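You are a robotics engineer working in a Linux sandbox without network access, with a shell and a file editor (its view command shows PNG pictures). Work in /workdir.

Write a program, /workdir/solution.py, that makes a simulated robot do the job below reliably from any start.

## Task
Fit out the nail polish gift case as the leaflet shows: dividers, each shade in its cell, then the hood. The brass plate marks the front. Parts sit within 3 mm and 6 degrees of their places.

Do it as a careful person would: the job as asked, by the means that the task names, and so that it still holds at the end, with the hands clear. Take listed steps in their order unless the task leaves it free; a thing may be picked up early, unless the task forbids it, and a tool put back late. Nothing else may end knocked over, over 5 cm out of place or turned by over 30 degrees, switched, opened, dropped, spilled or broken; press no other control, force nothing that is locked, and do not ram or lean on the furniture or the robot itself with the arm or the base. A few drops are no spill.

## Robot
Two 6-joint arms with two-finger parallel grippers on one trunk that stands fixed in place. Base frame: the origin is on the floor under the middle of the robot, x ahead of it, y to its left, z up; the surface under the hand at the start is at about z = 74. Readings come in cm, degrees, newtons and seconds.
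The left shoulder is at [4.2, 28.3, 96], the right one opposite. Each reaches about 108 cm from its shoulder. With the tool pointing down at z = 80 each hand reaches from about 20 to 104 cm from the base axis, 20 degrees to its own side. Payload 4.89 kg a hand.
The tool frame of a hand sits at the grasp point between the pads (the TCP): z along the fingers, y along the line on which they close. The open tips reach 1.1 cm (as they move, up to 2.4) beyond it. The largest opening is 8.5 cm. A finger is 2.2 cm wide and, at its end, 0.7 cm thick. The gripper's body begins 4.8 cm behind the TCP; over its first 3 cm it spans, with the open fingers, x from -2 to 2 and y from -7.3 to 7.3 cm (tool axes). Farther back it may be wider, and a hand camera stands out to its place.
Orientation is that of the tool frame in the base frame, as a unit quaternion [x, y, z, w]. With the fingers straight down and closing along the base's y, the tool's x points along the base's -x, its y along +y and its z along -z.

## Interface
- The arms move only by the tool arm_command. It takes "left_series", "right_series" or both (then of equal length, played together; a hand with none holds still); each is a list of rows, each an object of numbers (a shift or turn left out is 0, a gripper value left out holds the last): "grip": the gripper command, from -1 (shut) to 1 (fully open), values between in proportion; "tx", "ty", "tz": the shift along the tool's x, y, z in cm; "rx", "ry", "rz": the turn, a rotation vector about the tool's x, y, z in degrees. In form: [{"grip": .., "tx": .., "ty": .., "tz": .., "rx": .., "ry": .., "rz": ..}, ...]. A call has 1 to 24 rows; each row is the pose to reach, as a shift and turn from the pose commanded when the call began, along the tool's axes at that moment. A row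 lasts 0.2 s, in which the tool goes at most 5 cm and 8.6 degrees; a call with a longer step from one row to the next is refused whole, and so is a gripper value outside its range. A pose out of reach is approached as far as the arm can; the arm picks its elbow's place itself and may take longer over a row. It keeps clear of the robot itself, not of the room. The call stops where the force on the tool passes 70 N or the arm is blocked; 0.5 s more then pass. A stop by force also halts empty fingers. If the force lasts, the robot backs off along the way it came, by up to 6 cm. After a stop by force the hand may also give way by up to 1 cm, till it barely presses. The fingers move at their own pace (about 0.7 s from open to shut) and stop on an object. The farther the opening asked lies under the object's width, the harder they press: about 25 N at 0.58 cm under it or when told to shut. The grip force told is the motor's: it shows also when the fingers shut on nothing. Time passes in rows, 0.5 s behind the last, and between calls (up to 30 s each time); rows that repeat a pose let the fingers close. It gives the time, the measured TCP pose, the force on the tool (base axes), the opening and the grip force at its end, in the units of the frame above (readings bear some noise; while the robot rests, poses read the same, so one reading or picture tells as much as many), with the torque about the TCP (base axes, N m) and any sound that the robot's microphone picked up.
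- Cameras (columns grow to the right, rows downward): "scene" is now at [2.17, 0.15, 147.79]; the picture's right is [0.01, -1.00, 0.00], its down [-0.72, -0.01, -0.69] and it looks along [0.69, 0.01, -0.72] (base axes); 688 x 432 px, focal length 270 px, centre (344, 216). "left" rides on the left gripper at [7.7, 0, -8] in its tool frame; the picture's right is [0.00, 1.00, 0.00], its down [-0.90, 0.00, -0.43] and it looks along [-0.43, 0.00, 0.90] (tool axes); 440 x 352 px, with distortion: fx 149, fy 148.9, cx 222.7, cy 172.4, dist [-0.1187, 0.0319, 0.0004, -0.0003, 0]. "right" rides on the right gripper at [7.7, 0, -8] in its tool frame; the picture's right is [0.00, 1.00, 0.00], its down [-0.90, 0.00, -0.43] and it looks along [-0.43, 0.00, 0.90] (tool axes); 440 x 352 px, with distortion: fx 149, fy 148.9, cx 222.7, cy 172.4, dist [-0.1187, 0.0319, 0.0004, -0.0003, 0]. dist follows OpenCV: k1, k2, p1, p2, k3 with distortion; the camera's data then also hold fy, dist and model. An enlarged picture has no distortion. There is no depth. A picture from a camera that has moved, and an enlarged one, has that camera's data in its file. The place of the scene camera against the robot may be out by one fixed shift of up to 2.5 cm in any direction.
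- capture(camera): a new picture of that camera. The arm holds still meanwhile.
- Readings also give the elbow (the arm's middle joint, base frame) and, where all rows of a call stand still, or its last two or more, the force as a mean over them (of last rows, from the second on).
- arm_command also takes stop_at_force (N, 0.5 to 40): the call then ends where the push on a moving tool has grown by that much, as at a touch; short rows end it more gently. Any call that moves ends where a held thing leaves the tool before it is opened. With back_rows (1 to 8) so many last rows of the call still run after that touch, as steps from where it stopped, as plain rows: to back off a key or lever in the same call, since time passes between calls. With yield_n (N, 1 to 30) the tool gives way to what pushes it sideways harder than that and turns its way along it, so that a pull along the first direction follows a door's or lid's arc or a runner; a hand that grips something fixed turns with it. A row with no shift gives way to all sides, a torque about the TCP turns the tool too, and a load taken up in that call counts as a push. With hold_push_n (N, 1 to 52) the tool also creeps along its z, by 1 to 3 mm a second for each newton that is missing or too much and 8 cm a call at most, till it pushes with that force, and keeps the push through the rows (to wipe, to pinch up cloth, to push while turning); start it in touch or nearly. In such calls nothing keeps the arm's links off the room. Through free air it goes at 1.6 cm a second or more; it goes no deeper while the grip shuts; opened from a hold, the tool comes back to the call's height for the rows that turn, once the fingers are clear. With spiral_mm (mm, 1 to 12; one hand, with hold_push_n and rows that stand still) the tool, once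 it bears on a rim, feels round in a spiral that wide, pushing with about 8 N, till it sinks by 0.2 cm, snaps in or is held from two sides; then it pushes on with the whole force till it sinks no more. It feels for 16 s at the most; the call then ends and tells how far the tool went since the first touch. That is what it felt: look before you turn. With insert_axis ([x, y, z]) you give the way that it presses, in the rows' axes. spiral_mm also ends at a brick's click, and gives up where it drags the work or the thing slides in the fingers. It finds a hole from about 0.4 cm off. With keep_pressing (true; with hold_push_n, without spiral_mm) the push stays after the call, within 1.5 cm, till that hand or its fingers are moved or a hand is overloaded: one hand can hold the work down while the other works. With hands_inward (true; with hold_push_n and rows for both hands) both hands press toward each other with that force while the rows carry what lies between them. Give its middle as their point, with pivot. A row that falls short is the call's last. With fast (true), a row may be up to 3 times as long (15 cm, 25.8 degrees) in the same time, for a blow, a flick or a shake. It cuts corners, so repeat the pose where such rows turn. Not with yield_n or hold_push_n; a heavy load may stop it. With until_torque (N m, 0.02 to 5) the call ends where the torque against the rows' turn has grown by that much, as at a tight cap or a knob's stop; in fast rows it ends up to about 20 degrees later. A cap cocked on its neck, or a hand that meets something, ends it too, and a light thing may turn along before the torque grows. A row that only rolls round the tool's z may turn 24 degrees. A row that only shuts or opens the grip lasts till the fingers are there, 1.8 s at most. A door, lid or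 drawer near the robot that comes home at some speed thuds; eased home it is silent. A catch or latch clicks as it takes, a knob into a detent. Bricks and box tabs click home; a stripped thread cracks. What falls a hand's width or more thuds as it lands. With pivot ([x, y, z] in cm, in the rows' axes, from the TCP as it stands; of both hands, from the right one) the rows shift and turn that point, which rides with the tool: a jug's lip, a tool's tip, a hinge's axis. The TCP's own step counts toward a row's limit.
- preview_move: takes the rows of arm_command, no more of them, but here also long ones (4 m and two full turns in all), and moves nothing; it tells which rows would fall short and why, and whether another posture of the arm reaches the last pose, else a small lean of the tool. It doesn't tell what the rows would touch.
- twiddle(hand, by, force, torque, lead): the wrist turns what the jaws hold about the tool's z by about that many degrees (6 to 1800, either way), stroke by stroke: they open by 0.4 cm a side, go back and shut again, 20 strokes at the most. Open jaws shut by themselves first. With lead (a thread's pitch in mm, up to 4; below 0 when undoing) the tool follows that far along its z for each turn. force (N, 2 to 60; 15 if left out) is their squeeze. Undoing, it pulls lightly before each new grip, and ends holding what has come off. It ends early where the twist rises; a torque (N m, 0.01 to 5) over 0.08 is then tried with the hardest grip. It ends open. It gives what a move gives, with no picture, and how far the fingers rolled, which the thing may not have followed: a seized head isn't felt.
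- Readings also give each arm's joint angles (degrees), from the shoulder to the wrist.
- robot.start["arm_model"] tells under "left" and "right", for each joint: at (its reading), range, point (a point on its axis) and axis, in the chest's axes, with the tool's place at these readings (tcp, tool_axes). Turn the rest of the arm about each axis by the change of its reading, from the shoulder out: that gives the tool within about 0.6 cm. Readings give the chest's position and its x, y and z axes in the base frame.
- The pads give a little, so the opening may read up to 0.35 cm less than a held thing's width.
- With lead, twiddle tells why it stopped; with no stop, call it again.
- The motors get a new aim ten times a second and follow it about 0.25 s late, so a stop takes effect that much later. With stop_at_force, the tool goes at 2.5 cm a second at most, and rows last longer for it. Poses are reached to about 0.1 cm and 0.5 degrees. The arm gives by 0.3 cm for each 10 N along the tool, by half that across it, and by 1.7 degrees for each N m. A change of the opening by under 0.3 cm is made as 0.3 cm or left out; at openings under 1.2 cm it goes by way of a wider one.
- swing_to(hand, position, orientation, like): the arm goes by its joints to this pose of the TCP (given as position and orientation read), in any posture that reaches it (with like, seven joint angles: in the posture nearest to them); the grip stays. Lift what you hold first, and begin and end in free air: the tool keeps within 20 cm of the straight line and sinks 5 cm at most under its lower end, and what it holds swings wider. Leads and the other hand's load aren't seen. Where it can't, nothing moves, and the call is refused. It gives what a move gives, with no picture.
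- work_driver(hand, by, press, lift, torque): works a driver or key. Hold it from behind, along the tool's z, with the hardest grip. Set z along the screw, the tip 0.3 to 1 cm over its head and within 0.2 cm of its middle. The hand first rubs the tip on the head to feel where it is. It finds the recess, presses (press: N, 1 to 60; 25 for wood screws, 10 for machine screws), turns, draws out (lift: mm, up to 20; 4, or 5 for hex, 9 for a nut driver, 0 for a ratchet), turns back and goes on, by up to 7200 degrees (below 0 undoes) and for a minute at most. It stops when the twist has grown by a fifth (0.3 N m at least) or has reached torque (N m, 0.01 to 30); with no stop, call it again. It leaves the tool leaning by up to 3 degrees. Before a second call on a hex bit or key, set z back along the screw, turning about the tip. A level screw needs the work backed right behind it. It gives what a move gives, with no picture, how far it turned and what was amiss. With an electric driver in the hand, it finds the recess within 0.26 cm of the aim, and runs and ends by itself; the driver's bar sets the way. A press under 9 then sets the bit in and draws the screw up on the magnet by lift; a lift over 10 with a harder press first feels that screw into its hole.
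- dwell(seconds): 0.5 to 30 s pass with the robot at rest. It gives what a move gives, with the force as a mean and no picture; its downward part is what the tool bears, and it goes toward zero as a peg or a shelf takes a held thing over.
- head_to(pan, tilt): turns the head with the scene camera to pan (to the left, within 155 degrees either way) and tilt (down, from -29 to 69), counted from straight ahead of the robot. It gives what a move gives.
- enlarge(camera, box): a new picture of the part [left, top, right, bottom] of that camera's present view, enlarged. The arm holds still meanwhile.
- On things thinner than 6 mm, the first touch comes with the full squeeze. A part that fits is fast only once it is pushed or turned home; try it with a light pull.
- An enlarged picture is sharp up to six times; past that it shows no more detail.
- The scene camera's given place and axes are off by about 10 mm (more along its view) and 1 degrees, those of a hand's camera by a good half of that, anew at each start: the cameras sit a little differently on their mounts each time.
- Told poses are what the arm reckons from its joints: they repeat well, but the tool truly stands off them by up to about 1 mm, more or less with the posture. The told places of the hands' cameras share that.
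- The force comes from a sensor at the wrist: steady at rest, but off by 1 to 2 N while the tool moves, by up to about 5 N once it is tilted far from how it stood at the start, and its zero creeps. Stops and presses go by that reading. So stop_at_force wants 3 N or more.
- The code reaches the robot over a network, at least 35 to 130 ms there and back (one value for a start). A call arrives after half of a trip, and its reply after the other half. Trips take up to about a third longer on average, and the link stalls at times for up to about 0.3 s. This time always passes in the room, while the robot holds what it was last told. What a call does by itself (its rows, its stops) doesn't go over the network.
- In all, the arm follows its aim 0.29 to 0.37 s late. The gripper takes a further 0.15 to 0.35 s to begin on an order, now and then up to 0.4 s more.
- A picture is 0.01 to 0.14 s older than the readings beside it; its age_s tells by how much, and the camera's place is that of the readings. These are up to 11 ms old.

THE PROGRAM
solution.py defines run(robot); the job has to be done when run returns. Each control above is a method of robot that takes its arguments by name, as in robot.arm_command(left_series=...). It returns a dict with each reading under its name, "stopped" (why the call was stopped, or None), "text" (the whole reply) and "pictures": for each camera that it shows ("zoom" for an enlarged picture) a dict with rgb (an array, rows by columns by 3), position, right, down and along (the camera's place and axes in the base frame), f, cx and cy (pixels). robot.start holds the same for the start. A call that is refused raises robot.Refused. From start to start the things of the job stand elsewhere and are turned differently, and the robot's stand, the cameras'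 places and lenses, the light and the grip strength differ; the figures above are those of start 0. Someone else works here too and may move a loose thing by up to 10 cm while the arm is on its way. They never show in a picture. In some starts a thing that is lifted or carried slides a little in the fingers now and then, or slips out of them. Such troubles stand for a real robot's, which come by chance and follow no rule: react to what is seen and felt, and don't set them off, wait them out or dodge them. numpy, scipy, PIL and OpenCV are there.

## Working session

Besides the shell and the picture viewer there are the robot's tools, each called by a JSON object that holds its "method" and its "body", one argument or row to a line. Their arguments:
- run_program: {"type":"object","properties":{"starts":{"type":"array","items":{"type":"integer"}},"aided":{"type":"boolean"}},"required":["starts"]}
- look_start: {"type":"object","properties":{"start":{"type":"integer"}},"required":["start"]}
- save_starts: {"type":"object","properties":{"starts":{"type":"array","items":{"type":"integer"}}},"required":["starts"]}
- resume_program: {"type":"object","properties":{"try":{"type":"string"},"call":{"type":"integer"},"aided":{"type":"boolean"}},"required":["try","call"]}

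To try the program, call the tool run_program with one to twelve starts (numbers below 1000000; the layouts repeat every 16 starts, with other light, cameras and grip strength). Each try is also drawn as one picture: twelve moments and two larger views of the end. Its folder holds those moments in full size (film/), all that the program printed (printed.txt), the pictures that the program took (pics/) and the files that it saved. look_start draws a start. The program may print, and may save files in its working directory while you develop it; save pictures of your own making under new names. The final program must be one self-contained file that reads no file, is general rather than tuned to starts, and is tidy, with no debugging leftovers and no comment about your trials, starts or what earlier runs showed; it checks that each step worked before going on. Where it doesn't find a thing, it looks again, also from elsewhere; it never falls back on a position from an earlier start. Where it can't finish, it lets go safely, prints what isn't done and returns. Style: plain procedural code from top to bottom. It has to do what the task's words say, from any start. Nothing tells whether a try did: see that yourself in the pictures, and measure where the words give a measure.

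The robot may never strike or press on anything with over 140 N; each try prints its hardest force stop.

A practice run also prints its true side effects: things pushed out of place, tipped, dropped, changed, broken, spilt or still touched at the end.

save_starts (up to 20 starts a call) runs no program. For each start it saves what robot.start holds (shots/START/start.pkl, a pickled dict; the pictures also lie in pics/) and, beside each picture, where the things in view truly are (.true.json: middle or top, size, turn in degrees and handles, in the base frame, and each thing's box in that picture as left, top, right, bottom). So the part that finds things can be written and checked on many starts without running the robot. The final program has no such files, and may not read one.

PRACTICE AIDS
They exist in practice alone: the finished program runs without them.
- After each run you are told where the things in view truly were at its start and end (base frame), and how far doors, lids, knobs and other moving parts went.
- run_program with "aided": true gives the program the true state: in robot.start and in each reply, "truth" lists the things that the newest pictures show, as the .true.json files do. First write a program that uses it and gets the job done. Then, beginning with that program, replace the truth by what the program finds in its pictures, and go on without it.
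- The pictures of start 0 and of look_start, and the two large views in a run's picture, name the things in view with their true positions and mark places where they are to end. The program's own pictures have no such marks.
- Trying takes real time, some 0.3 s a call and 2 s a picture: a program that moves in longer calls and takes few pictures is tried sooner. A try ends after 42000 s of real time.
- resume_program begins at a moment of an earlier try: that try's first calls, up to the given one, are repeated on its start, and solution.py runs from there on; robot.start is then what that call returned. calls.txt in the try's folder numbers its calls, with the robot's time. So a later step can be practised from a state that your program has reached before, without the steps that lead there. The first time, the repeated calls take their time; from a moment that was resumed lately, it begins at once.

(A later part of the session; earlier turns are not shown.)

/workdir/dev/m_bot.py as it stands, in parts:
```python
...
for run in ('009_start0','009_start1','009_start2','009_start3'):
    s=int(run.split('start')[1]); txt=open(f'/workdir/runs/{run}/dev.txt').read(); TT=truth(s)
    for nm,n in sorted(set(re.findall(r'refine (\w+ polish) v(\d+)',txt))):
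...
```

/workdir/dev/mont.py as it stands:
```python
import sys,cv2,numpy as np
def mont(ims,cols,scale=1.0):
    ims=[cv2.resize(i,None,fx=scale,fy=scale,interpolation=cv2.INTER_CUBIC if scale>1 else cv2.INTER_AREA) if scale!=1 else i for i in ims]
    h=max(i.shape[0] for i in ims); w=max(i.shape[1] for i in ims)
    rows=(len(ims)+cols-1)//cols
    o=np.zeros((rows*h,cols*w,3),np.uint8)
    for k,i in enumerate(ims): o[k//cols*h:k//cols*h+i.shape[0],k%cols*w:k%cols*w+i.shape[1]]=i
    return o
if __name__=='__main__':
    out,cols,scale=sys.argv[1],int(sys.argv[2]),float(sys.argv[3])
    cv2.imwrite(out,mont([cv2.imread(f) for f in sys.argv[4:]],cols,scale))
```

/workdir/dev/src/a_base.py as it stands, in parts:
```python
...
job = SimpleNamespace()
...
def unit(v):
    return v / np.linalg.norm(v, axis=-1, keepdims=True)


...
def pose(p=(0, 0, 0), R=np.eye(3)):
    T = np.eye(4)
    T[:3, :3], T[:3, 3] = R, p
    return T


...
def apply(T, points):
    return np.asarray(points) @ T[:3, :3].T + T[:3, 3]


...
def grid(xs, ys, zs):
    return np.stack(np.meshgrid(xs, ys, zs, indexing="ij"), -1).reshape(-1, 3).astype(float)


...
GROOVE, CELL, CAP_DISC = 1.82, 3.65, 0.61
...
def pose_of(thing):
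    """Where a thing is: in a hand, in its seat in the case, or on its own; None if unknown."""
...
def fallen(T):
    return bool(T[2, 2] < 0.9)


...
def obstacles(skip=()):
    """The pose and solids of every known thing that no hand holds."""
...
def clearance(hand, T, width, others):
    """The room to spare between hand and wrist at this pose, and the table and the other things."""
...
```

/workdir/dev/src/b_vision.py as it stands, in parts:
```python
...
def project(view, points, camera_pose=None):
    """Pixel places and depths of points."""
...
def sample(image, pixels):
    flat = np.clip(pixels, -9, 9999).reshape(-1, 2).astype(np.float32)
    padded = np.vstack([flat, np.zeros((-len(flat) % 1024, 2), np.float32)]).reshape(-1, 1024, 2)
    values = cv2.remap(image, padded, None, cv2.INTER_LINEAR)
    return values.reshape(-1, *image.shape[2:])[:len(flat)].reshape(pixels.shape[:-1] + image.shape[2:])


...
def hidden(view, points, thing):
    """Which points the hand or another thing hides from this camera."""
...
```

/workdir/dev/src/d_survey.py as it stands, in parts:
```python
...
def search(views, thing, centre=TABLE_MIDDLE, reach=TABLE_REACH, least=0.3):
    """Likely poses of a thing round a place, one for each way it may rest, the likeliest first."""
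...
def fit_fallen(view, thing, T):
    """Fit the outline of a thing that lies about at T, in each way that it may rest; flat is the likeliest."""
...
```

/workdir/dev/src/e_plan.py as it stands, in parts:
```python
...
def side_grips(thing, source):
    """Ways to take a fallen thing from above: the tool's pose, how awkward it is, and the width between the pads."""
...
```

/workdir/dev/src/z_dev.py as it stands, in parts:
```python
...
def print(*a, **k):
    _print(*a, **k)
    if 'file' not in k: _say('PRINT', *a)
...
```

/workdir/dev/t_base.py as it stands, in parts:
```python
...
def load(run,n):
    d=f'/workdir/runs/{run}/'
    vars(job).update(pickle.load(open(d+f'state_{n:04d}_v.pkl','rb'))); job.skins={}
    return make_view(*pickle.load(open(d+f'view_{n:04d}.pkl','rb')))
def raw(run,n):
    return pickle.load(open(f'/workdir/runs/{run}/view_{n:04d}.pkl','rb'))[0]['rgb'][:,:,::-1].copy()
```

```bash
cd /workdir/dev && sed -n 30,100p src/b_vision.py; cat t_base.py; cat ed.py; ls; ls ../runs
```

```text
def in_picture(view, pixels, margin=0):
    return np.all((pixels > margin) & (pixels < view.size - 1 - margin), axis=-1)


def sample(image, pixels):
    flat = np.clip(pixels, -9, 9999).reshape(-1, 2).astype(np.float32)
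    padded = np.vstack([flat, np.zeros((-len(flat) % 1024, 2), np.float32)]).reshape(-1, 1024, 2)
    values = cv2.remap(image, padded, None, cv2.INTER_LINEAR)
    return values.reshape(-1, *image.shape[2:])[:len(flat)].reshape(pixels.shape[:-1] + image.shape[2:])


def lens(picture, camera):
    axes = Rotation.from_matrix(np.c_[picture["right"], picture["down"], picture["along"]]).as_matrix()
    return SimpleNamespace(
        camera=camera, told=pose(picture["position"], axes), size=np.array(picture["rgb"].shape[1::-1]),
        focal=np.array([picture["f"], picture.get("fy", picture["f"])], float),
        centre=np.array([picture["cx"], picture["cy"]]) - 0.5, dist=np.array(picture.get("dist", np.zeros(5)), float))


def make_view(picture, camera):
    """A picture with its camera's data, its colours scaled so that the table is a grey of brightness 1."""
    view = lens(picture, camera)
    rgb = cv2.GaussianBlur(picture["rgb"].astype(np.float32), (0, 0), 0.7)
    pixels = grid(np.arange(4, view.size[0] - 2, 8), np.arange(4, view.size[1] - 2, 8), [0])[:, :2]
    spots, colours = on_plane(view, pixels, job.table), sample(rgb, pixels)
    plain = (np.ptp(colours, axis=1) < 0.24 * colours.max(1)) & (colours.max(1) > 75)
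    tabletop = plain & (spots[:, 0] > 40) & (spots[:, 0] < 100) & (np.abs(spots[:, 1]) < 60)
    chosen = tabletop if tabletop.sum() > 40 else plain
    view.rgb = rgb / (np.median(colours[chosen], axis=0) if chosen.any() else 150)
    view.hsv = cv2.cvtColor(view.rgb, cv2.COLOR_RGB2HSV)
    view.maps = {}
    view.tool = tool(camera) if camera in HANDS else None
    view.width = opening(camera) if camera in HANDS else None
    return view


def wide_view(camera):
    return make_view(call("capture", camera=camera)["pictures"][camera], camera)


def close_view(camera, points, margin):
    """An enlarged picture of these points with a margin round them."""
    present = SimpleNamespace(**vars(job.lens[camera]))
    if camera in HANDS:
        present.told = tool(camera) @ CAMERA_PLACE
    pixels, depth = project(present, points)
    middle = (pixels.min(0) + pixels.max(0)) / 2
    half = np.maximum(np.ptp(pixels, axis=0) / 2 + margin * present.focal / depth.mean(), present.size / 12)
    low = np.clip(middle - half, 0, present.size * 5 / 6)
    high = np.clip(middle + half, present.size / 6, present.size)
    reply = call("enlarge", camera=camera, box=[int(round(v)) for v in (*low, *high)])
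    return make_view(reply["pictures"]["zoom"], camera)


def corners(thing, T=None):
    return apply(pose_of(thing) if T is None else T, np.vstack([piece for piece, _ in PIECES[thing.kind]]))


def likeness(view, paint):
    """For each pixel, from 0 to 1, how well it matches a paint."""
    if paint not in view.maps:
        hue, spread, s0, s1, v0, v1 = PAINTS[paint]
        h, s, v = np.moveaxis(view.hsv, -1, 0)
        margins = [(spread - np.abs(wrap(h - hue))) / 6, (s - s0) / 0.1, (s1 - s) / 0.1, (v - v0) / 0.14, (v1 - v) / 0.14]
        view.maps[paint] = np.prod([np.clip(0.5 + m, 0, 1) for m in margins], axis=0).astype(np.float32)
    return view.maps[paint]


def hidden(view, points, thing):
    """Which points the hand or another thing hides from this camera."""
import sys,pickle,time
sys.path.insert(0,'/workdir/dev')
from mont import mont
import glob
src=''.join(open(f).read() for f in sorted(glob.glob('/workdir/dev/src/[a-y]_*.py')))
exec(compile(src,'sol','exec'))
np.set_printoptions(suppress=True,linewidth=170,precision=2)
def overlay(view,items,s=1.5,hand=False):
    im=np.clip(view.rgb[:,:,::-1]*150,0,255).astype(np.uint8); im=cv2.resize(im,None,fx=s,fy=s,interpolation=cv2.INTER_CUBIC)
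    def dot(p,c):
        if abs(p).max()<5000: cv2.circle(im,tuple(np.round(((p+.5)*s-.5)*16).astype(int)),14,c,-1,cv2.LINE_AA,4)
    for th,T in items:
        m=edge_marks(view,th,T,0.1)
        for p in project(view,apply(T,outline(view,th,T)[0]))[0]: dot(p,(255,255,0))
        if m:
            for p in m.pixels: dot(p,(0,0,255))
    if hand:
        for b in hand_solids(view.width)[:-2]:
            uv=project(view,apply(view.tool,b[:3]+grid(*[np.linspace(-1,1,5)]*3)*b[3:6]))[0]
            h=cv2.convexHull(np.clip(uv*s,-3000,3000).astype(np.int32)); cv2.polylines(im,[h],True,(0,255,0),1)
    return im
def load(run,n):
    d=f'/workdir/runs/{run}/'
    vars(job).update(pickle.load(open(d+f'state_{n:04d}_v.pkl','rb'))); job.skins={}
    return make_view(*pickle.load(open(d+f'view_{n:04d}.pkl','rb')))
def raw(run,n):
    return pickle.load(open(f'/workdir/runs/{run}/view_{n:04d}.pkl','rb'))[0]['rgb'][:,:,::-1].copy()
def sub(f,old,new,count=1):
    p='/workdir/dev/src/'+f+'.py'; s=open(p).read()
    assert old in s,(f,old[:60]); open(p,'w').write(s.replace(old,new) if count==0 else s.replace(old,new,count))
def block(f,a,b,new):
    p='/workdir/dev/src/'+f+'.py'; s=open(p).read()
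    i=s.index(a); j=s.index(b,i+1) if b else len(s); open(p,'w').write(s[:i]+new+s[j:])
Run 011 (5,8,10,12,13): new f_job works; final park dragged the case by the seated hood knob (11 cm high) -> safe height must follow.
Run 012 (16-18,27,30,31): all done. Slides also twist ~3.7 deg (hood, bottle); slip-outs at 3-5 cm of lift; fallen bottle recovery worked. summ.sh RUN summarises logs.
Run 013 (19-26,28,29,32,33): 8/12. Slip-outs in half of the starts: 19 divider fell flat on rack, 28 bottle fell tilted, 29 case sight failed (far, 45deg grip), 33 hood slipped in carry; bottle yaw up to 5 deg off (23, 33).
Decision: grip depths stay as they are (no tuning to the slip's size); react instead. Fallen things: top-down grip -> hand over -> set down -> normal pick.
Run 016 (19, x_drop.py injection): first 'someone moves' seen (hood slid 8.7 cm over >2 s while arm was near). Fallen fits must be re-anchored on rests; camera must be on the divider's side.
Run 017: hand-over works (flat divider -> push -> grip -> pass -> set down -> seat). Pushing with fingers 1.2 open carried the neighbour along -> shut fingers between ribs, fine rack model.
a.png
b.png
bench.py
bottle.png
build.sh
c.png
case.png
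casez.png
e.py
ed.py
fingers.png
hood.png
lib0.py
m0.png
m1.png
m2.png
m3.png
m_bot.py
m_case.py
m_case2.py
m_col.py
m_edges.py
m_hood.py
m_rest.py
meas.py
mont.py
rack.png
rel.py
src
src_010
src_013
src_014
starts.txt
summ.sh
t.py
t1.py
t_base.py
t_div2.py
t_fall.py
t_hood2.py
t_yaw.py
t_yaw2.py
t_yaw3.py
t_yaw4.py
t_yaw5.py
x_case.npy
x_drop.py
x_small.py
002_start0
003_start0
004_start0
005_start10
005_start13
005_start2
005_start5
005_start8
005_start9
006_start0
007_start0
008_start0
009_start0
009_start1
009_start2
009_start3
010_start4
010_start5
010_start6
010_start7
010_start8
010_start9
011_start10
011_start12
011_start13
011_start5
011_start8
012_start16
012_start17
012_start18
012_start27
012_start30
012_start31
013_start19
013_start20
013_start21
013_start22
013_start23
013_start24
013_start25
013_start26
013_start28
013_start29
013_start32
013_start33
014_start19
014_start28
014_start29
015_start19
016_start19
017_start19
018_start19
018_start21
018_start24
```

```bash
cd /workdir/runs/013_start33 && grep -n "hood" dev.txt | grep -v "scan\|refine" | cut -c1-200 | head -30; tail -5 printed.txt; sed -n 335,350p calls.txt | cut -c1-200
```

```text
96:[49 t84] SURVEY back pink divider [ 70.6 -17.1]; front pink divider [ 74.6 -17.2]; left cream divider [ 82.6 -17.1]; right cream divider [ 78.6 -17.4]; yellow polish [ 62.  -10.4]; orange polish [ 
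468:[331 t614] BEGIN hood
469:[331 t614]   plan hood right [ 62.6  -31.6   83.57] yaw -45.00 tilt 0.00 cost 0.66
471:[335 t624]   sight right hood True [ 62.36 -31.48  74.07] yaw 5.58 tilt 0.02
472:[335 t624]   plan hood right [ 62.35 -31.48  83.6 ] yaw -39.42 tilt 0.02 cost 0.09
476:[340 t633]   sight right hood True [ 62.35 -31.49  74.08] yaw 5.61 tilt 0.04
480:[345 t643] PRINT hood: the right hand was stopped: stopped in row 10 (right hand): the held thing left the tool; the commanded pose is now the measured one
481:[345 t643] BEGIN hood
482:[347 t647]    TRUE moved clear hood [ 46.8 -14.2  78.4] -96.0 160 from [ 62.3 -31.5  78.4]
486:[349 t647]   plan hood left [60.6  -1.2  83.57] yaw 45.00 tilt 0.00 cost 0.66
492:[354 t654]   sight left hood False [60.6  -1.2  74.04] yaw -0.00 tilt 0.00
493:[354 t654] PRINT hood: it is not where it was
494:[354 t654] BEGIN hood
498:[358 t661]   plan hood left [61.13  1.2  83.57] yaw 15.00 tilt 0.00 cost 0.83
504:[362 t667]   sight left hood False [61.13  1.2  74.04] yaw -0.00 tilt 0.00
505:[362 t667] PRINT hood: it is not where it was
506:[362 t667] BEGIN hood
511:[368 t677]   plan hood right [ 66.07 -25.87  83.57] yaw -0.00 tilt 0.00 cost 0.05
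517:[373 t682]   sight right hood False [ 66.07 -25.87  74.04] yaw -0.00 tilt 0.00
518:[373 t682] PRINT hood: it is not where it was
519:[373 t682] BEGIN hood
525:[381 t693]   plan hood right [ 79.8  -24.2   83.57] yaw 30.00 tilt 0.00 cost 0.21
531:[385 t695]   sight right hood False [ 79.8  -24.2   74.04] yaw -0.00 tilt 0.00
532:[385 t695] PRINT hood: it is not where it was
533:[385 t695] BEGIN hood
539:[393 t707]   plan hood right [ 80.2  -18.    83.57] yaw 60.00 tilt 0.00 cost 0.46
545:[397 t710]   sight right hood True [ 80.87 -16.91  74.04] yaw 0.24 tilt 0.01
546:[397 t710]   plan hood right [ 80.87 -16.91  83.57] yaw 60.24 tilt 0.01 cost 0.02
551:[402 t719]   sight right hood True [ 80.63 -16.9   74.04] yaw -1.79 tilt 0.01
552:[406 t727] PRINT hood: the fingers did not shut on it
hood: it is not where it was
hood: it is not where it was
hood: it has moved
hood: it is not where it was
Not done: hood
335 623.6 s enlarge
336 627.1 s arm_command
337 627.2 s enlarge
338 630.6 s arm_command
339 632.7 s arm_command
340 632.9 s enlarge
341 633.9 s arm_command
342 636.4 s arm_command
343 638.0 s arm_command
344 640.1 s arm_command
345 643.0 s arm_command
346 647.1 s arm_command
347 647.3 s enlarge
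348 647.4 s enlarge
349 647.6 s enlarge
350 649.6 s arm_command
```

```bash
cd /workdir && ls shots | head -30; python3 - <<'E'
import json,glob
for s in range(16):
    fs=glob.glob(f'/workdir/shots/{s}/pics/*scene*.true.json')
    if not fs: continue
    t=json.load(open(fs[0]))
    t=t if isinstance(t,list) else t.get('things',t)
    if s==0: print(t[0])
    b=[x for x in t if 'bottle' in x['name'] or 'polish' in x['name']]
    import numpy as np
    key='centre' if 'centre' in t[0] else 'middle'
    P=np.array([x[key] for x in b])
    g=lambda n:[np.round(x[key][:2]).astype(int).tolist() for x in t if n in x['name']]
    print(s,'bottles x',P[:,0].min().round(),P[:,0].max().round(),'y',P[:,1].min().round(),P[:,1].max().round(),'case',g('gift case'),'hood',g('hood'),'div',g('divider')[:1],'leaf',g('leaflet'))
E
```

```text
0
1
10
11
12
13
14
15
2
3
4
5
6
7
8
9
{'name': 'gift case', 'centre': [63.4, 1.9, 75.6], 'size': [12.9, 12.9, 3.2], 'yaw': 87.0, 'tilt': 0, 'foot_top_z': [74.0, 77.2], 'box': [315, 213, 355, 247]}
0 bottles x 56.0 92.0 y -15.0 39.0 case [[63, 2]] hood [[81, -37]] div [[70, -17]] leaf []
1 bottles x 61.0 91.0 y -10.0 38.0 case [[74, 0]] hood [[62, -32]] div [[70, -17]] leaf []
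2 bottles x 62.0 94.0 y -21.0 32.0 case [[76, 0]] hood [[79, -34]] div [[76, -17]] leaf []
3 bottles x 60.0 102.0 y -24.0 17.0 case [[78, -16]] hood [[85, -51]] div [[70, -32]] leaf []
4 bottles x 56.0 98.0 y -25.0 31.0 case [[79, -4]] hood [[75, -43]] div [[76, -22]] leaf []
5 bottles x 78.0 98.0 y -15.0 19.0 case [[70, -14]] hood [[67, -38]] div [[80, -32]] leaf []
6 bottles x 59.0 100.0 y -26.0 18.0 case [[84, -8]] hood [[78, -52]] div [[80, -27]] leaf []
7 bottles x 74.0 102.0 y -6.0 31.0 case [[69, -6]] hood [[94, -38]] div [[80, -22]] leaf []
8 bottles x 63.0 98.0 y -7.0 27.0 case [[80, 1]] hood [[95, -39]] div [[76, -17]] leaf []
9 bottles x 57.0 86.0 y -30.0 19.0 case [[53, -28]] hood [[78, -51]] div [[66, -32]] leaf []
10 bottles x 63.0 106.0 y -10.0 20.0 case [[75, -6]] hood [[83, -50]] div [[80, -22]] leaf []
11 bottles x 54.0 92.0 y -10.0 30.0 case [[77, -2]] hood [[78, -43]] div [[70, -22]] leaf []
12 bottles x 74.0 104.0 y -28.0 20.0 case [[69, -13]] hood [[86, -49]] div [[80, -32]] leaf []
13 bottles x 59.0 94.0 y -22.0 14.0 case [[92, -10]] hood [[68, -53]] div [[76, -27]] leaf []
14 bottles x 53.0 91.0 y -12.0 26.0 case [[64, -6]] hood [[72, -46]] div [[70, -27]] leaf []
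15 bottles x 58.0 90.0 y -11.0 22.0 case [[72, 0]] hood [[90, -38]] div [[70, -17]] leaf []
```

```bash
cd /workdir/dev && grep -n "PRINT\|INJECT\|fallen v\|TRUE moved" ../runs/018_start21/dev.txt | cut -c1-170 | sed -n 1,60p; python3 - <<'E'
import t_base as t, cv2, numpy as np
from mont import mont
import glob
print(sorted(glob.glob('/workdir/runs/018_start21/view_01[78]*')))
E
```

```text
1:[2 t1]    TRUE moved pink divider [ 84.5 -32.   76.1] -90.0 0 from [ 80.5 -32.   76.1]
2:[2 t1]    TRUE moved cream divider [ 92.5 -32.   76.1] -90.0 0 from [ 88.5 -32.   76.1]
127:[60 t110] INJECT back pink divider [ 0.01  0.72  0.    1.48  0.   -4.54]
129:[66 t120] PRINT back pink divider: it has slipped out of the fingers
132:[69 t126]    TRUE moved pink divider [ 77.8 -32.   74.6] -93.0 104 from [ 84.5 -32.   76.1]
136:[69 t126]      fallen v69 0.92 [ 77.74 -31.9   74.53] [ 0.03 -0.95 -0.32]
139:[69 t126] PRINT back pink divider: no hand can take it from where it is
171:[75 t137]      fallen v75 0.91 [ 77.9  -31.94  74.58] [ 0.03 -0.98 -0.18]
174:[75 t137]      fallen v75 0.91 [ 77.9  -31.94  74.58] [ 0.03 -0.98 -0.18]
177:[75 t137] PRINT back pink divider: no hand can take it from where it is
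179:[77 t140]      fallen v77 0.91 [ 77.87 -31.96  74.57] [ 0.03 -0.98 -0.18]
182:[77 t140]      fallen v77 0.91 [ 77.87 -31.96  74.58] [ 0.03 -0.98 -0.18]
185:[77 t140] PRINT back pink divider: no hand can take it from where it is
205:[85 t155] INJECT front pink divider [-0.89 -0.48  0.   -3.07  0.   -1.51]
207:[91 t166] PRINT front pink divider: it has slipped out of the fingers
210:[95 t176]    TRUE moved pink divider [ 82.7 -32.5  75.2] -90.0 109 from [ 77.8 -32.   74.6]
214:[95 t176]      fallen v95 0.93 [ 82.68 -32.4   75.35] [-0.02 -0.97 -0.26]
218:[98 t179]      fallen v98 0.93 [ 82.72 -32.38  75.35] [ 0.   -0.95 -0.3 ]
221:[98 t179]      fallen v98 0.92 [ 82.72 -32.38  75.35] [ 0.   -0.96 -0.3 ]
225:[100 t184]      fallen v100 0.91 [ 82.68 -32.39  75.35] [-0.01 -0.95 -0.32]
228:[100 t184]      fallen v100 0.90 [ 82.68 -32.39  75.35] [-0.01 -0.95 -0.32]
233:[107 t203]    TRUE moved pink divider [ 82.7 -29.   75.2] -90.0 109 from [ 82.7 -32.5  75.2]
234:[107 t203]      fallen v107 0.84 [ 82.69 -28.99  75.34] [ 0.   -0.95 -0.32]
237:[107 t203]      fallen v107 0.84 [ 82.69 -28.99  75.34] [ 0.   -0.95 -0.32]
241:[109 t208]      fallen v109 0.87 [ 82.67 -29.01  75.3 ] [ 0.02 -0.94 -0.34]
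244:[109 t208]      fallen v109 0.83 [ 82.57 -28.99  75.33] [ 0.   -0.94 -0.33]
256:[129 t259]    TRUE moved pink divider [56.   1.  75.5] -180.0 0 from [ 82.7 -29.   75.2]
300:[160 t310]    TRUE moved pink divider [ 70.6 -11.7  76.1] 168.0 0 from [56.   1.  75.5]
304:[164 t319]      fallen v164 0.91 [ 77.92 -31.96  74.57] [ 0.02 -0.98 -0.19]
307:[164 t319]      fallen v164 0.91 [ 77.92 -31.96  74.57] [ 0.02 -0.98 -0.19]
310:[164 t319] PRINT back pink divider: no hand can take it from where it is
312:[166 t322]      fallen v166 0.91 [ 77.89 -31.96  74.58] [ 0.03 -0.98 -0.18]
315:[166 t322]      fallen v166 0.91 [ 77.89 -31.96  74.58] [ 0.03 -0.98 -0.18]
318:[166 t322] PRINT back pink divider: no hand can take it from where it is
348:[172 t331]      fallen v172 0.91 [ 77.9  -31.95  74.58] [ 0.03 -0.98 -0.18]
351:[172 t331]      fallen v172 0.91 [ 77.9  -31.95  74.58] [ 0.03 -0.98 -0.18]
354:[172 t331] PRINT back pink divider: no hand can take it from where it is
356:[174 t334]      fallen v174 0.91 [ 77.89 -31.94  74.58] [ 0.03 -0.98 -0.18]
359:[174 t334]      fallen v174 0.91 [ 77.89 -31.94  74.58] [ 0.03 -0.98 -0.18]
362:[174 t334] PRINT back pink divider: no hand can take it from where it is
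364:[176 t336]      fallen v176 0.91 [ 77.91 -31.95  74.58] [ 0.03 -0.98 -0.19]
367:[176 t336]      fallen v176 0.91 [ 77.91 -31.95  74.58] [ 0.03 -0.98 -0.18]
370:[176 t336] PRINT back pink divider: no hand can take it from where it is
372:[178 t339]      fallen v178 0.91 [ 77.89 -31.94  74.59] [ 0.02 -0.98 -0.21]
375:[178 t339]      fallen v178 0.91 [ 77.89 -31.94  74.59] [ 0.02 -0.98 -0.21]
378:[178 t339] PRINT back pink divider: no hand can take it from where it is
408:[184 t349]      fallen v184 0.91 [ 77.91 -31.94  74.59] [ 0.03 -0.98 -0.18]
411:[184 t349]      fallen v184 0.92 [ 77.91 -31.94  74.58] [ 0.03 -0.98 -0.18]
414:[184 t349] PRINT back pink divider: no hand can take it from where it is
416:[186 t351]      fallen v186 0.91 [ 77.9  -31.96  74.57] [ 0.02 -0.98 -0.18]
419:[186 t351]      fallen v186 0.91 [ 77.9  -31.96  74.57] [ 0.02 -0.98 -0.18]
422:[186 t351] PRINT back pink divider: no hand can take it from where it is
423:[187 t356] PRINT Not done: back pink divider, left cream divider, right cream divider, yellow polish, orange polish, red polish, green polish, white polish, pink poli
['/workdir/runs/018_start21/view_0170.pkl', '/workdir/runs/018_start21/view_0172.pkl', '/workdir/runs/018_start21/view_0174.pkl', '/workdir/runs/018_start21/view_0176.pkl', '/workdir/runs/018_start21/view_0178.pkl', '/workdir/runs/018_start21/view_0180.pkl', '/workdir/runs/018_start21/view_0181.pkl', '/workdir/runs/018_start21/view_0182.pkl', '/workdir/runs/018_start21/view_0184.pkl', '/workdir/runs/018_start21/view_0186.pkl']
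```

```bash
cd /workdir/dev && cat > t.py <<'E'
from t_base import *
v=load('018_start21',184)
th=job.things['back pink divider']
print(th.T, job.rack.T)
names=[t.name for t in job.things.values() if t is not th and pose_of(t) is not None]
for shift in (-8,-6,-4,-2,0,2,4,6,8):
  src=pose(shift*unit(th.T[:3,0]*[1,1,0]))@th.T
  out=[]
  for take,aw,w in side_grips(th,src):
    cs=[clearance('right',take,w+1.4,[o]) for o in obstacles(skip=[th])]
    i=int(np.argmin(cs)); out.append(f"{names[i][:5]} {cs[i]:.2f}")
  print(shift,apply(src,[0,0,1.5]),out)
cv2.imwrite('a.png',cv2.resize(raw('018_start21',184),None,fx=1.6,fy=1.6))
E
OMP_NUM_THREADS=1 python3 t.py
```

```text
[[  0.06   0.21  -0.98  79.35]
 [  1.     0.01   0.06 -32.04]
 [  0.02  -0.98  -0.21  74.91]
 [  0.     0.     0.     1.  ]] [[ -0.    -1.     0.    86.48]
 [  1.    -0.    -0.   -32.  ]
 [  0.     0.     1.    74.06]
 [  0.     0.     0.     1.  ]]
-8 [ 77.42 -39.93  74.59] ['hood -1.22', 'hood -1.24', 'hood -1.24', 'hood -1.24', 'hood -1.24', 'hood -1.24']
-6 [ 77.53 -37.93  74.59] ['hood -1.22', 'hood -1.24', 'hood -1.24', 'hood -1.24', 'hood -1.24', 'hood -1.24']
-4 [ 77.65 -35.94  74.59] ['hood -1.22', 'hood -1.24', 'hood -1.24', 'hood -1.24', 'hood -1.24', 'hood -1.24']
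-2 [ 77.77 -33.94  74.59] ['rack -0.61', 'hood -1.24', 'hood -1.24', 'hood -1.24', 'hood -1.24', 'hood -1.24']
0 [ 77.89 -31.94  74.59] ['rack -0.61', 'hood -1.24', 'rack -0.63', 'hood -1.24', 'hood -1.24', 'hood -1.24']
2 [ 78.   -29.95  74.59] ['rack -0.39', 'hood -1.24', 'rack -0.63', 'hood -1.24', 'rack -0.63', 'rack -0.63']
4 [ 78.12 -27.95  74.59] ['case 0.23', 'hood -1.24', 'rack -0.41', 'hood -0.71', 'rack -0.63', 'rack -0.63']
6 [ 78.24 -25.95  74.59] ['case -0.43', 'rack -0.63', 'case 0.21', 'rack -0.63', 'rack -0.41', 'rack -0.41']
8 [ 78.36 -23.96  74.59] ['case -0.49', 'rack -0.63', 'case -0.41', 'rack -0.63', 'case 0.21', 'case 0.21']
```

View /workdir/dev/a.png

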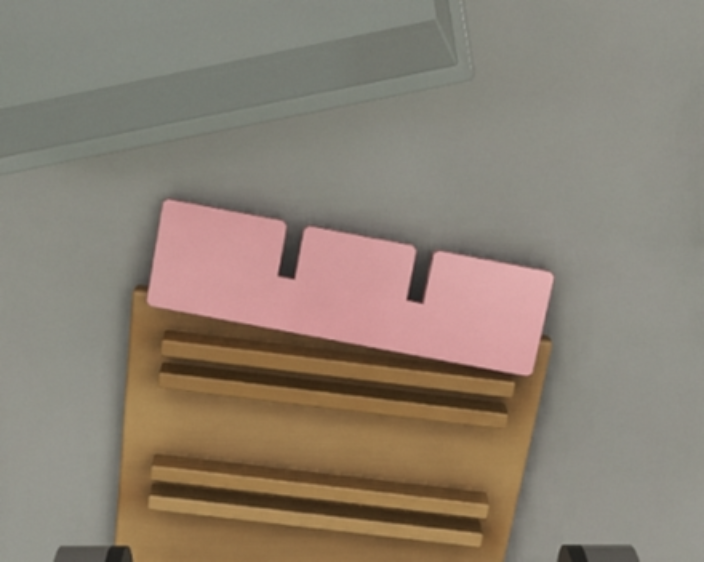

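```bash
cd /workdir/dev && cat > t.py <<'E'
from t_base import *
import re
tiles=[]
for run in ('016_start19','017_start19','018_start19','018_start21','018_start24'):
    L=open(f'/workdir/runs/{run}/dev.txt').read().split('\n'); last=None; seen=0
    for l in L:
        m=re.search(r'fallen v(\d+) ',l)
        if m: last=int(m.group(1))
        m=re.search(r'\[(\d+) .*sight (\w+) (.* divider) True',l)
        if m and last==int(m.group(1)):
            try: v=load(run,last)
            except Exception as e: continue
            th=job.things[m.group(3)]
            if 'pink' in th.name: continue
            near=search([v],th,th.T[:2,3],6,0.15) if not fallen(th.T) else [th.T]
            near=[T for T in near if fallen(T)]
            if not near: continue
            s,T=fit_fallen(v,th,near[0])
            def colours(xs, zs):
                points = apply(T, grid(xs, [0.2 * np.sign(T[2, 1])], zs))
                return sample(v.rgb, project(v, points)[0]), ~hidden(v, points, th)
            def contrast(zs):
                rgb, visible = colours(np.add.outer([-GROOVE, GROOVE], [-0.2, -0.1, 0, 0.1, 0.2]).ravel(), zs)
                plain = np.median(colours([-3, -1, 1, 3], zs)[0], axis=0)
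                return np.sum(np.linalg.norm(rgb - plain, axis=1) * visible), visible.sum()
            a,b=contrast([2, 2.3, 2.6]),contrast([0.4, 0.7, 1])
            print(run,last,th.name,round(s,2),np.round(a,2),np.round(b,2))
            P=apply(T,grid(np.linspace(-6,6,240),[0.2*np.sign(T[2,1])],np.linspace(-.5,3.5,80)))
            im=sample(v.rgb,project(v,P)[0]).reshape(240,80,3).transpose(1,0,2)
            im=np.clip(im[:,:,::-1]*150,0,255).astype(np.uint8).copy(); cv2.putText(im,f'{run[:3]} {last} {a[0]:.1f} {b[0]:.1f}',(2,9),0,0.35,(0,0,0)); tiles.append(im)
while len(tiles)%5: tiles.append(tiles[0]*0)
cv2.imwrite('a.png',np.vstack([np.hstack(tiles[i:i+5]) for i in range(0,len(tiles),5)]))
E
OMP_NUM_THREADS=1 python3 t.py
```

```text
018_start19 223 left cream divider 0.42 [ 6.16 30.  ] [ 0.6 30. ]
018_start19 240 left cream divider 0.78 [19.14 30.  ] [ 3.06 30.  ]
018_start19 274 right cream divider 0.84 [33.48 30.  ] [ 0.78 30.  ]
018_start19 278 right cream divider 0.71 [ 2.97 30.  ] [35.16 30.  ]
018_start19 280 right cream divider 0.66 [ 1.95 30.  ] [29.99 30.  ]
018_start19 287 right cream divider 0.72 [ 0.55 30.  ] [34.72 30.  ]
018_start19 289 right cream divider 0.7 [ 1.71 30.  ] [35.29 30.  ]
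018_start19 294 right cream divider 0.72 [ 1.29 30.  ] [36.31 30.  ]
018_start19 296 right cream divider 0.7 [ 2.25 30.  ] [35.56 30.  ]
018_start19 303 right cream divider 0.81 [ 3.06 30.  ] [34.81 30.  ]
018_start19 306 right cream divider 0.75 [ 2.72 30.  ] [35.18 30.  ]
018_start19 308 right cream divider 0.67 [ 1.7 30. ] [31.54 30.  ]
018_start19 314 right cream divider 0.82 [ 1.61 30.  ] [33.94 30.  ]
018_start19 316 right cream divider 0.82 [ 1.79 30.  ] [28.94 30.  ]
018_start19 339 right cream divider 0.35 [10.87 30.  ] [ 2.91 30.  ]
018_start24 214 left cream divider 0.89 [40.07 30.  ] [ 2.12 30.  ]
018_start24 217 left cream divider 0.92 [ 0.89 30.  ] [41.16 30.  ]
018_start24 219 left cream divider 0.92 [ 1.92 30.  ] [41.24 30.  ]
018_start24 226 left cream divider 0.8 [ 0.56 30.  ] [34.61 30.  ]
018_start24 228 left cream divider 0.81 [ 0.97 30.  ] [32.08 30.  ]
018_start24 295 right cream divider 0.87 [ 1.47 30.  ] [53.24 30.  ]
018_start24 298 right cream divider 0.92 [ 1.34 30.  ] [45.31 30.  ]
018_start24 301 right cream divider 0.92 [ 1.55 30.  ] [41.15 30.  ]
018_start24 303 right cream divider 0.93 [ 4.21 30.  ] [37.43 30.  ]
018_start24 324 right cream divider 0.36 [10.57 30.  ] [ 1.63 30.  ]
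```

View /workdir/dev/a.png

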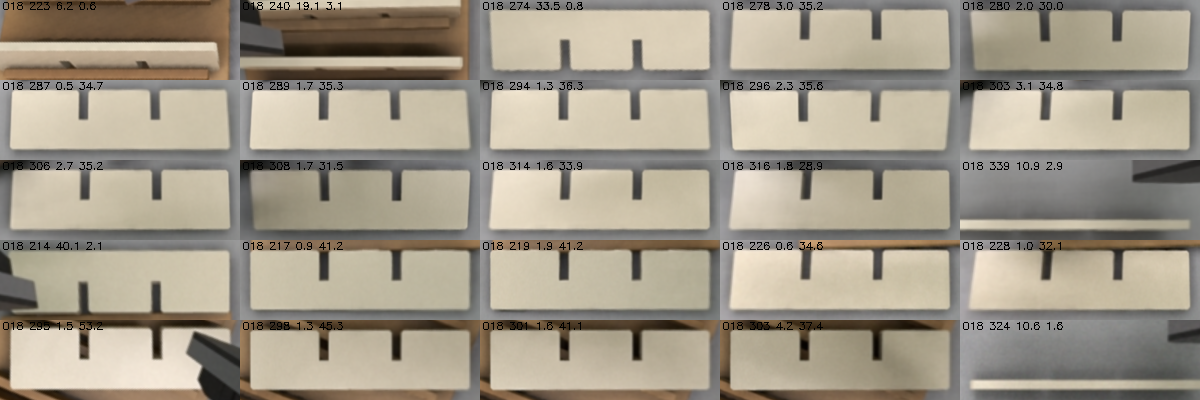

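```bash
cd /workdir/runs/018_start19 && n=$(grep -n "it has moved" dev.txt | head -1 | cut -d: -f1); sed -n "$((n-14)),$((n+3))p" dev.txt | cut -c1-190
```

```text
[274 t536]   plan right cream divider right [ 86.13 -23.43  76.59] yaw 104.07 tilt 0.00 cost -0.82 w 0 push [ 0.51 -2.04 -0.  ]
[278 t546]      fallen v278 0.71 [ 87.6  -30.6   74.46] [ 0.01 -0.98 -0.18]
[278 t546]      scan divider cream v278 0.73 [ 88.49 -29.51  74.03] yaw 104.00 tilt 0.00
[278 t546]      scan fallen divider cream v278 1.00 [ 89.15 -30.37  74.23] yaw 100.00 tilt 90.00
[278 t546]      fallen v278 0.72 [ 87.6  -30.6   74.46] [-0.01 -0.98  0.18]
[278 t546]      refine right cream divider v278 w0.5 share 0.46 [ 88.59 -29.83  74.03] yaw 103.83 tilt 0.00 shift [ 0.09 -0.33  0.  ] -0.17
[278 t546]   sight right right cream divider True [ 86.17 -30.95  74.73] yaw 106.62 tilt 79.68
[278 t546]   plan right cream divider right [ 86.24 -23.42  76.59] yaw 103.82 tilt 0.00 cost -2.2 w 0 push [ 0.5  -2.04  0.  ]
[280 t552]      fallen v280 0.66 [ 87.6  -30.58  74.47] [ 0.01 -0.99  0.17]
[280 t552]      scan divider cream v280 0.74 [ 88.6  -30.4   74.03] yaw 100.00 tilt 0.00
[280 t552]      scan fallen divider cream v280 1.00 [ 89.06 -30.37  74.23] yaw 100.00 tilt 90.00
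[280 t552]      fallen v280 0.66 [ 87.6  -30.57  74.47] [-0.01 -0.99 -0.17]
[280 t552]      refine right cream divider v280 w0.5 share 0.41 [ 88.62 -30.17  74.03] yaw 103.88 tilt 0.00 shift [ 0.03  0.23 -0.  ] 3.88
[280 t552]   sight right right cream divider True [ 86.17 -30.93  74.22] yaw -78.88 tilt 80.24
[280 t552] PRINT right cream divider: it has moved
[285 t559]      scan bottle yellow v284 0.96 [75.    9.6  74.03] yaw -0.00 tilt 0.00
[285 t559]      scan bottle yellow v285 0.98 [75.    9.6  74.03] yaw -0.00 tilt 0.00
[285 t559]      scan bottle orange v284 0.93 [68.2   6.8  74.03] yaw -0.00 tilt 0.00
```

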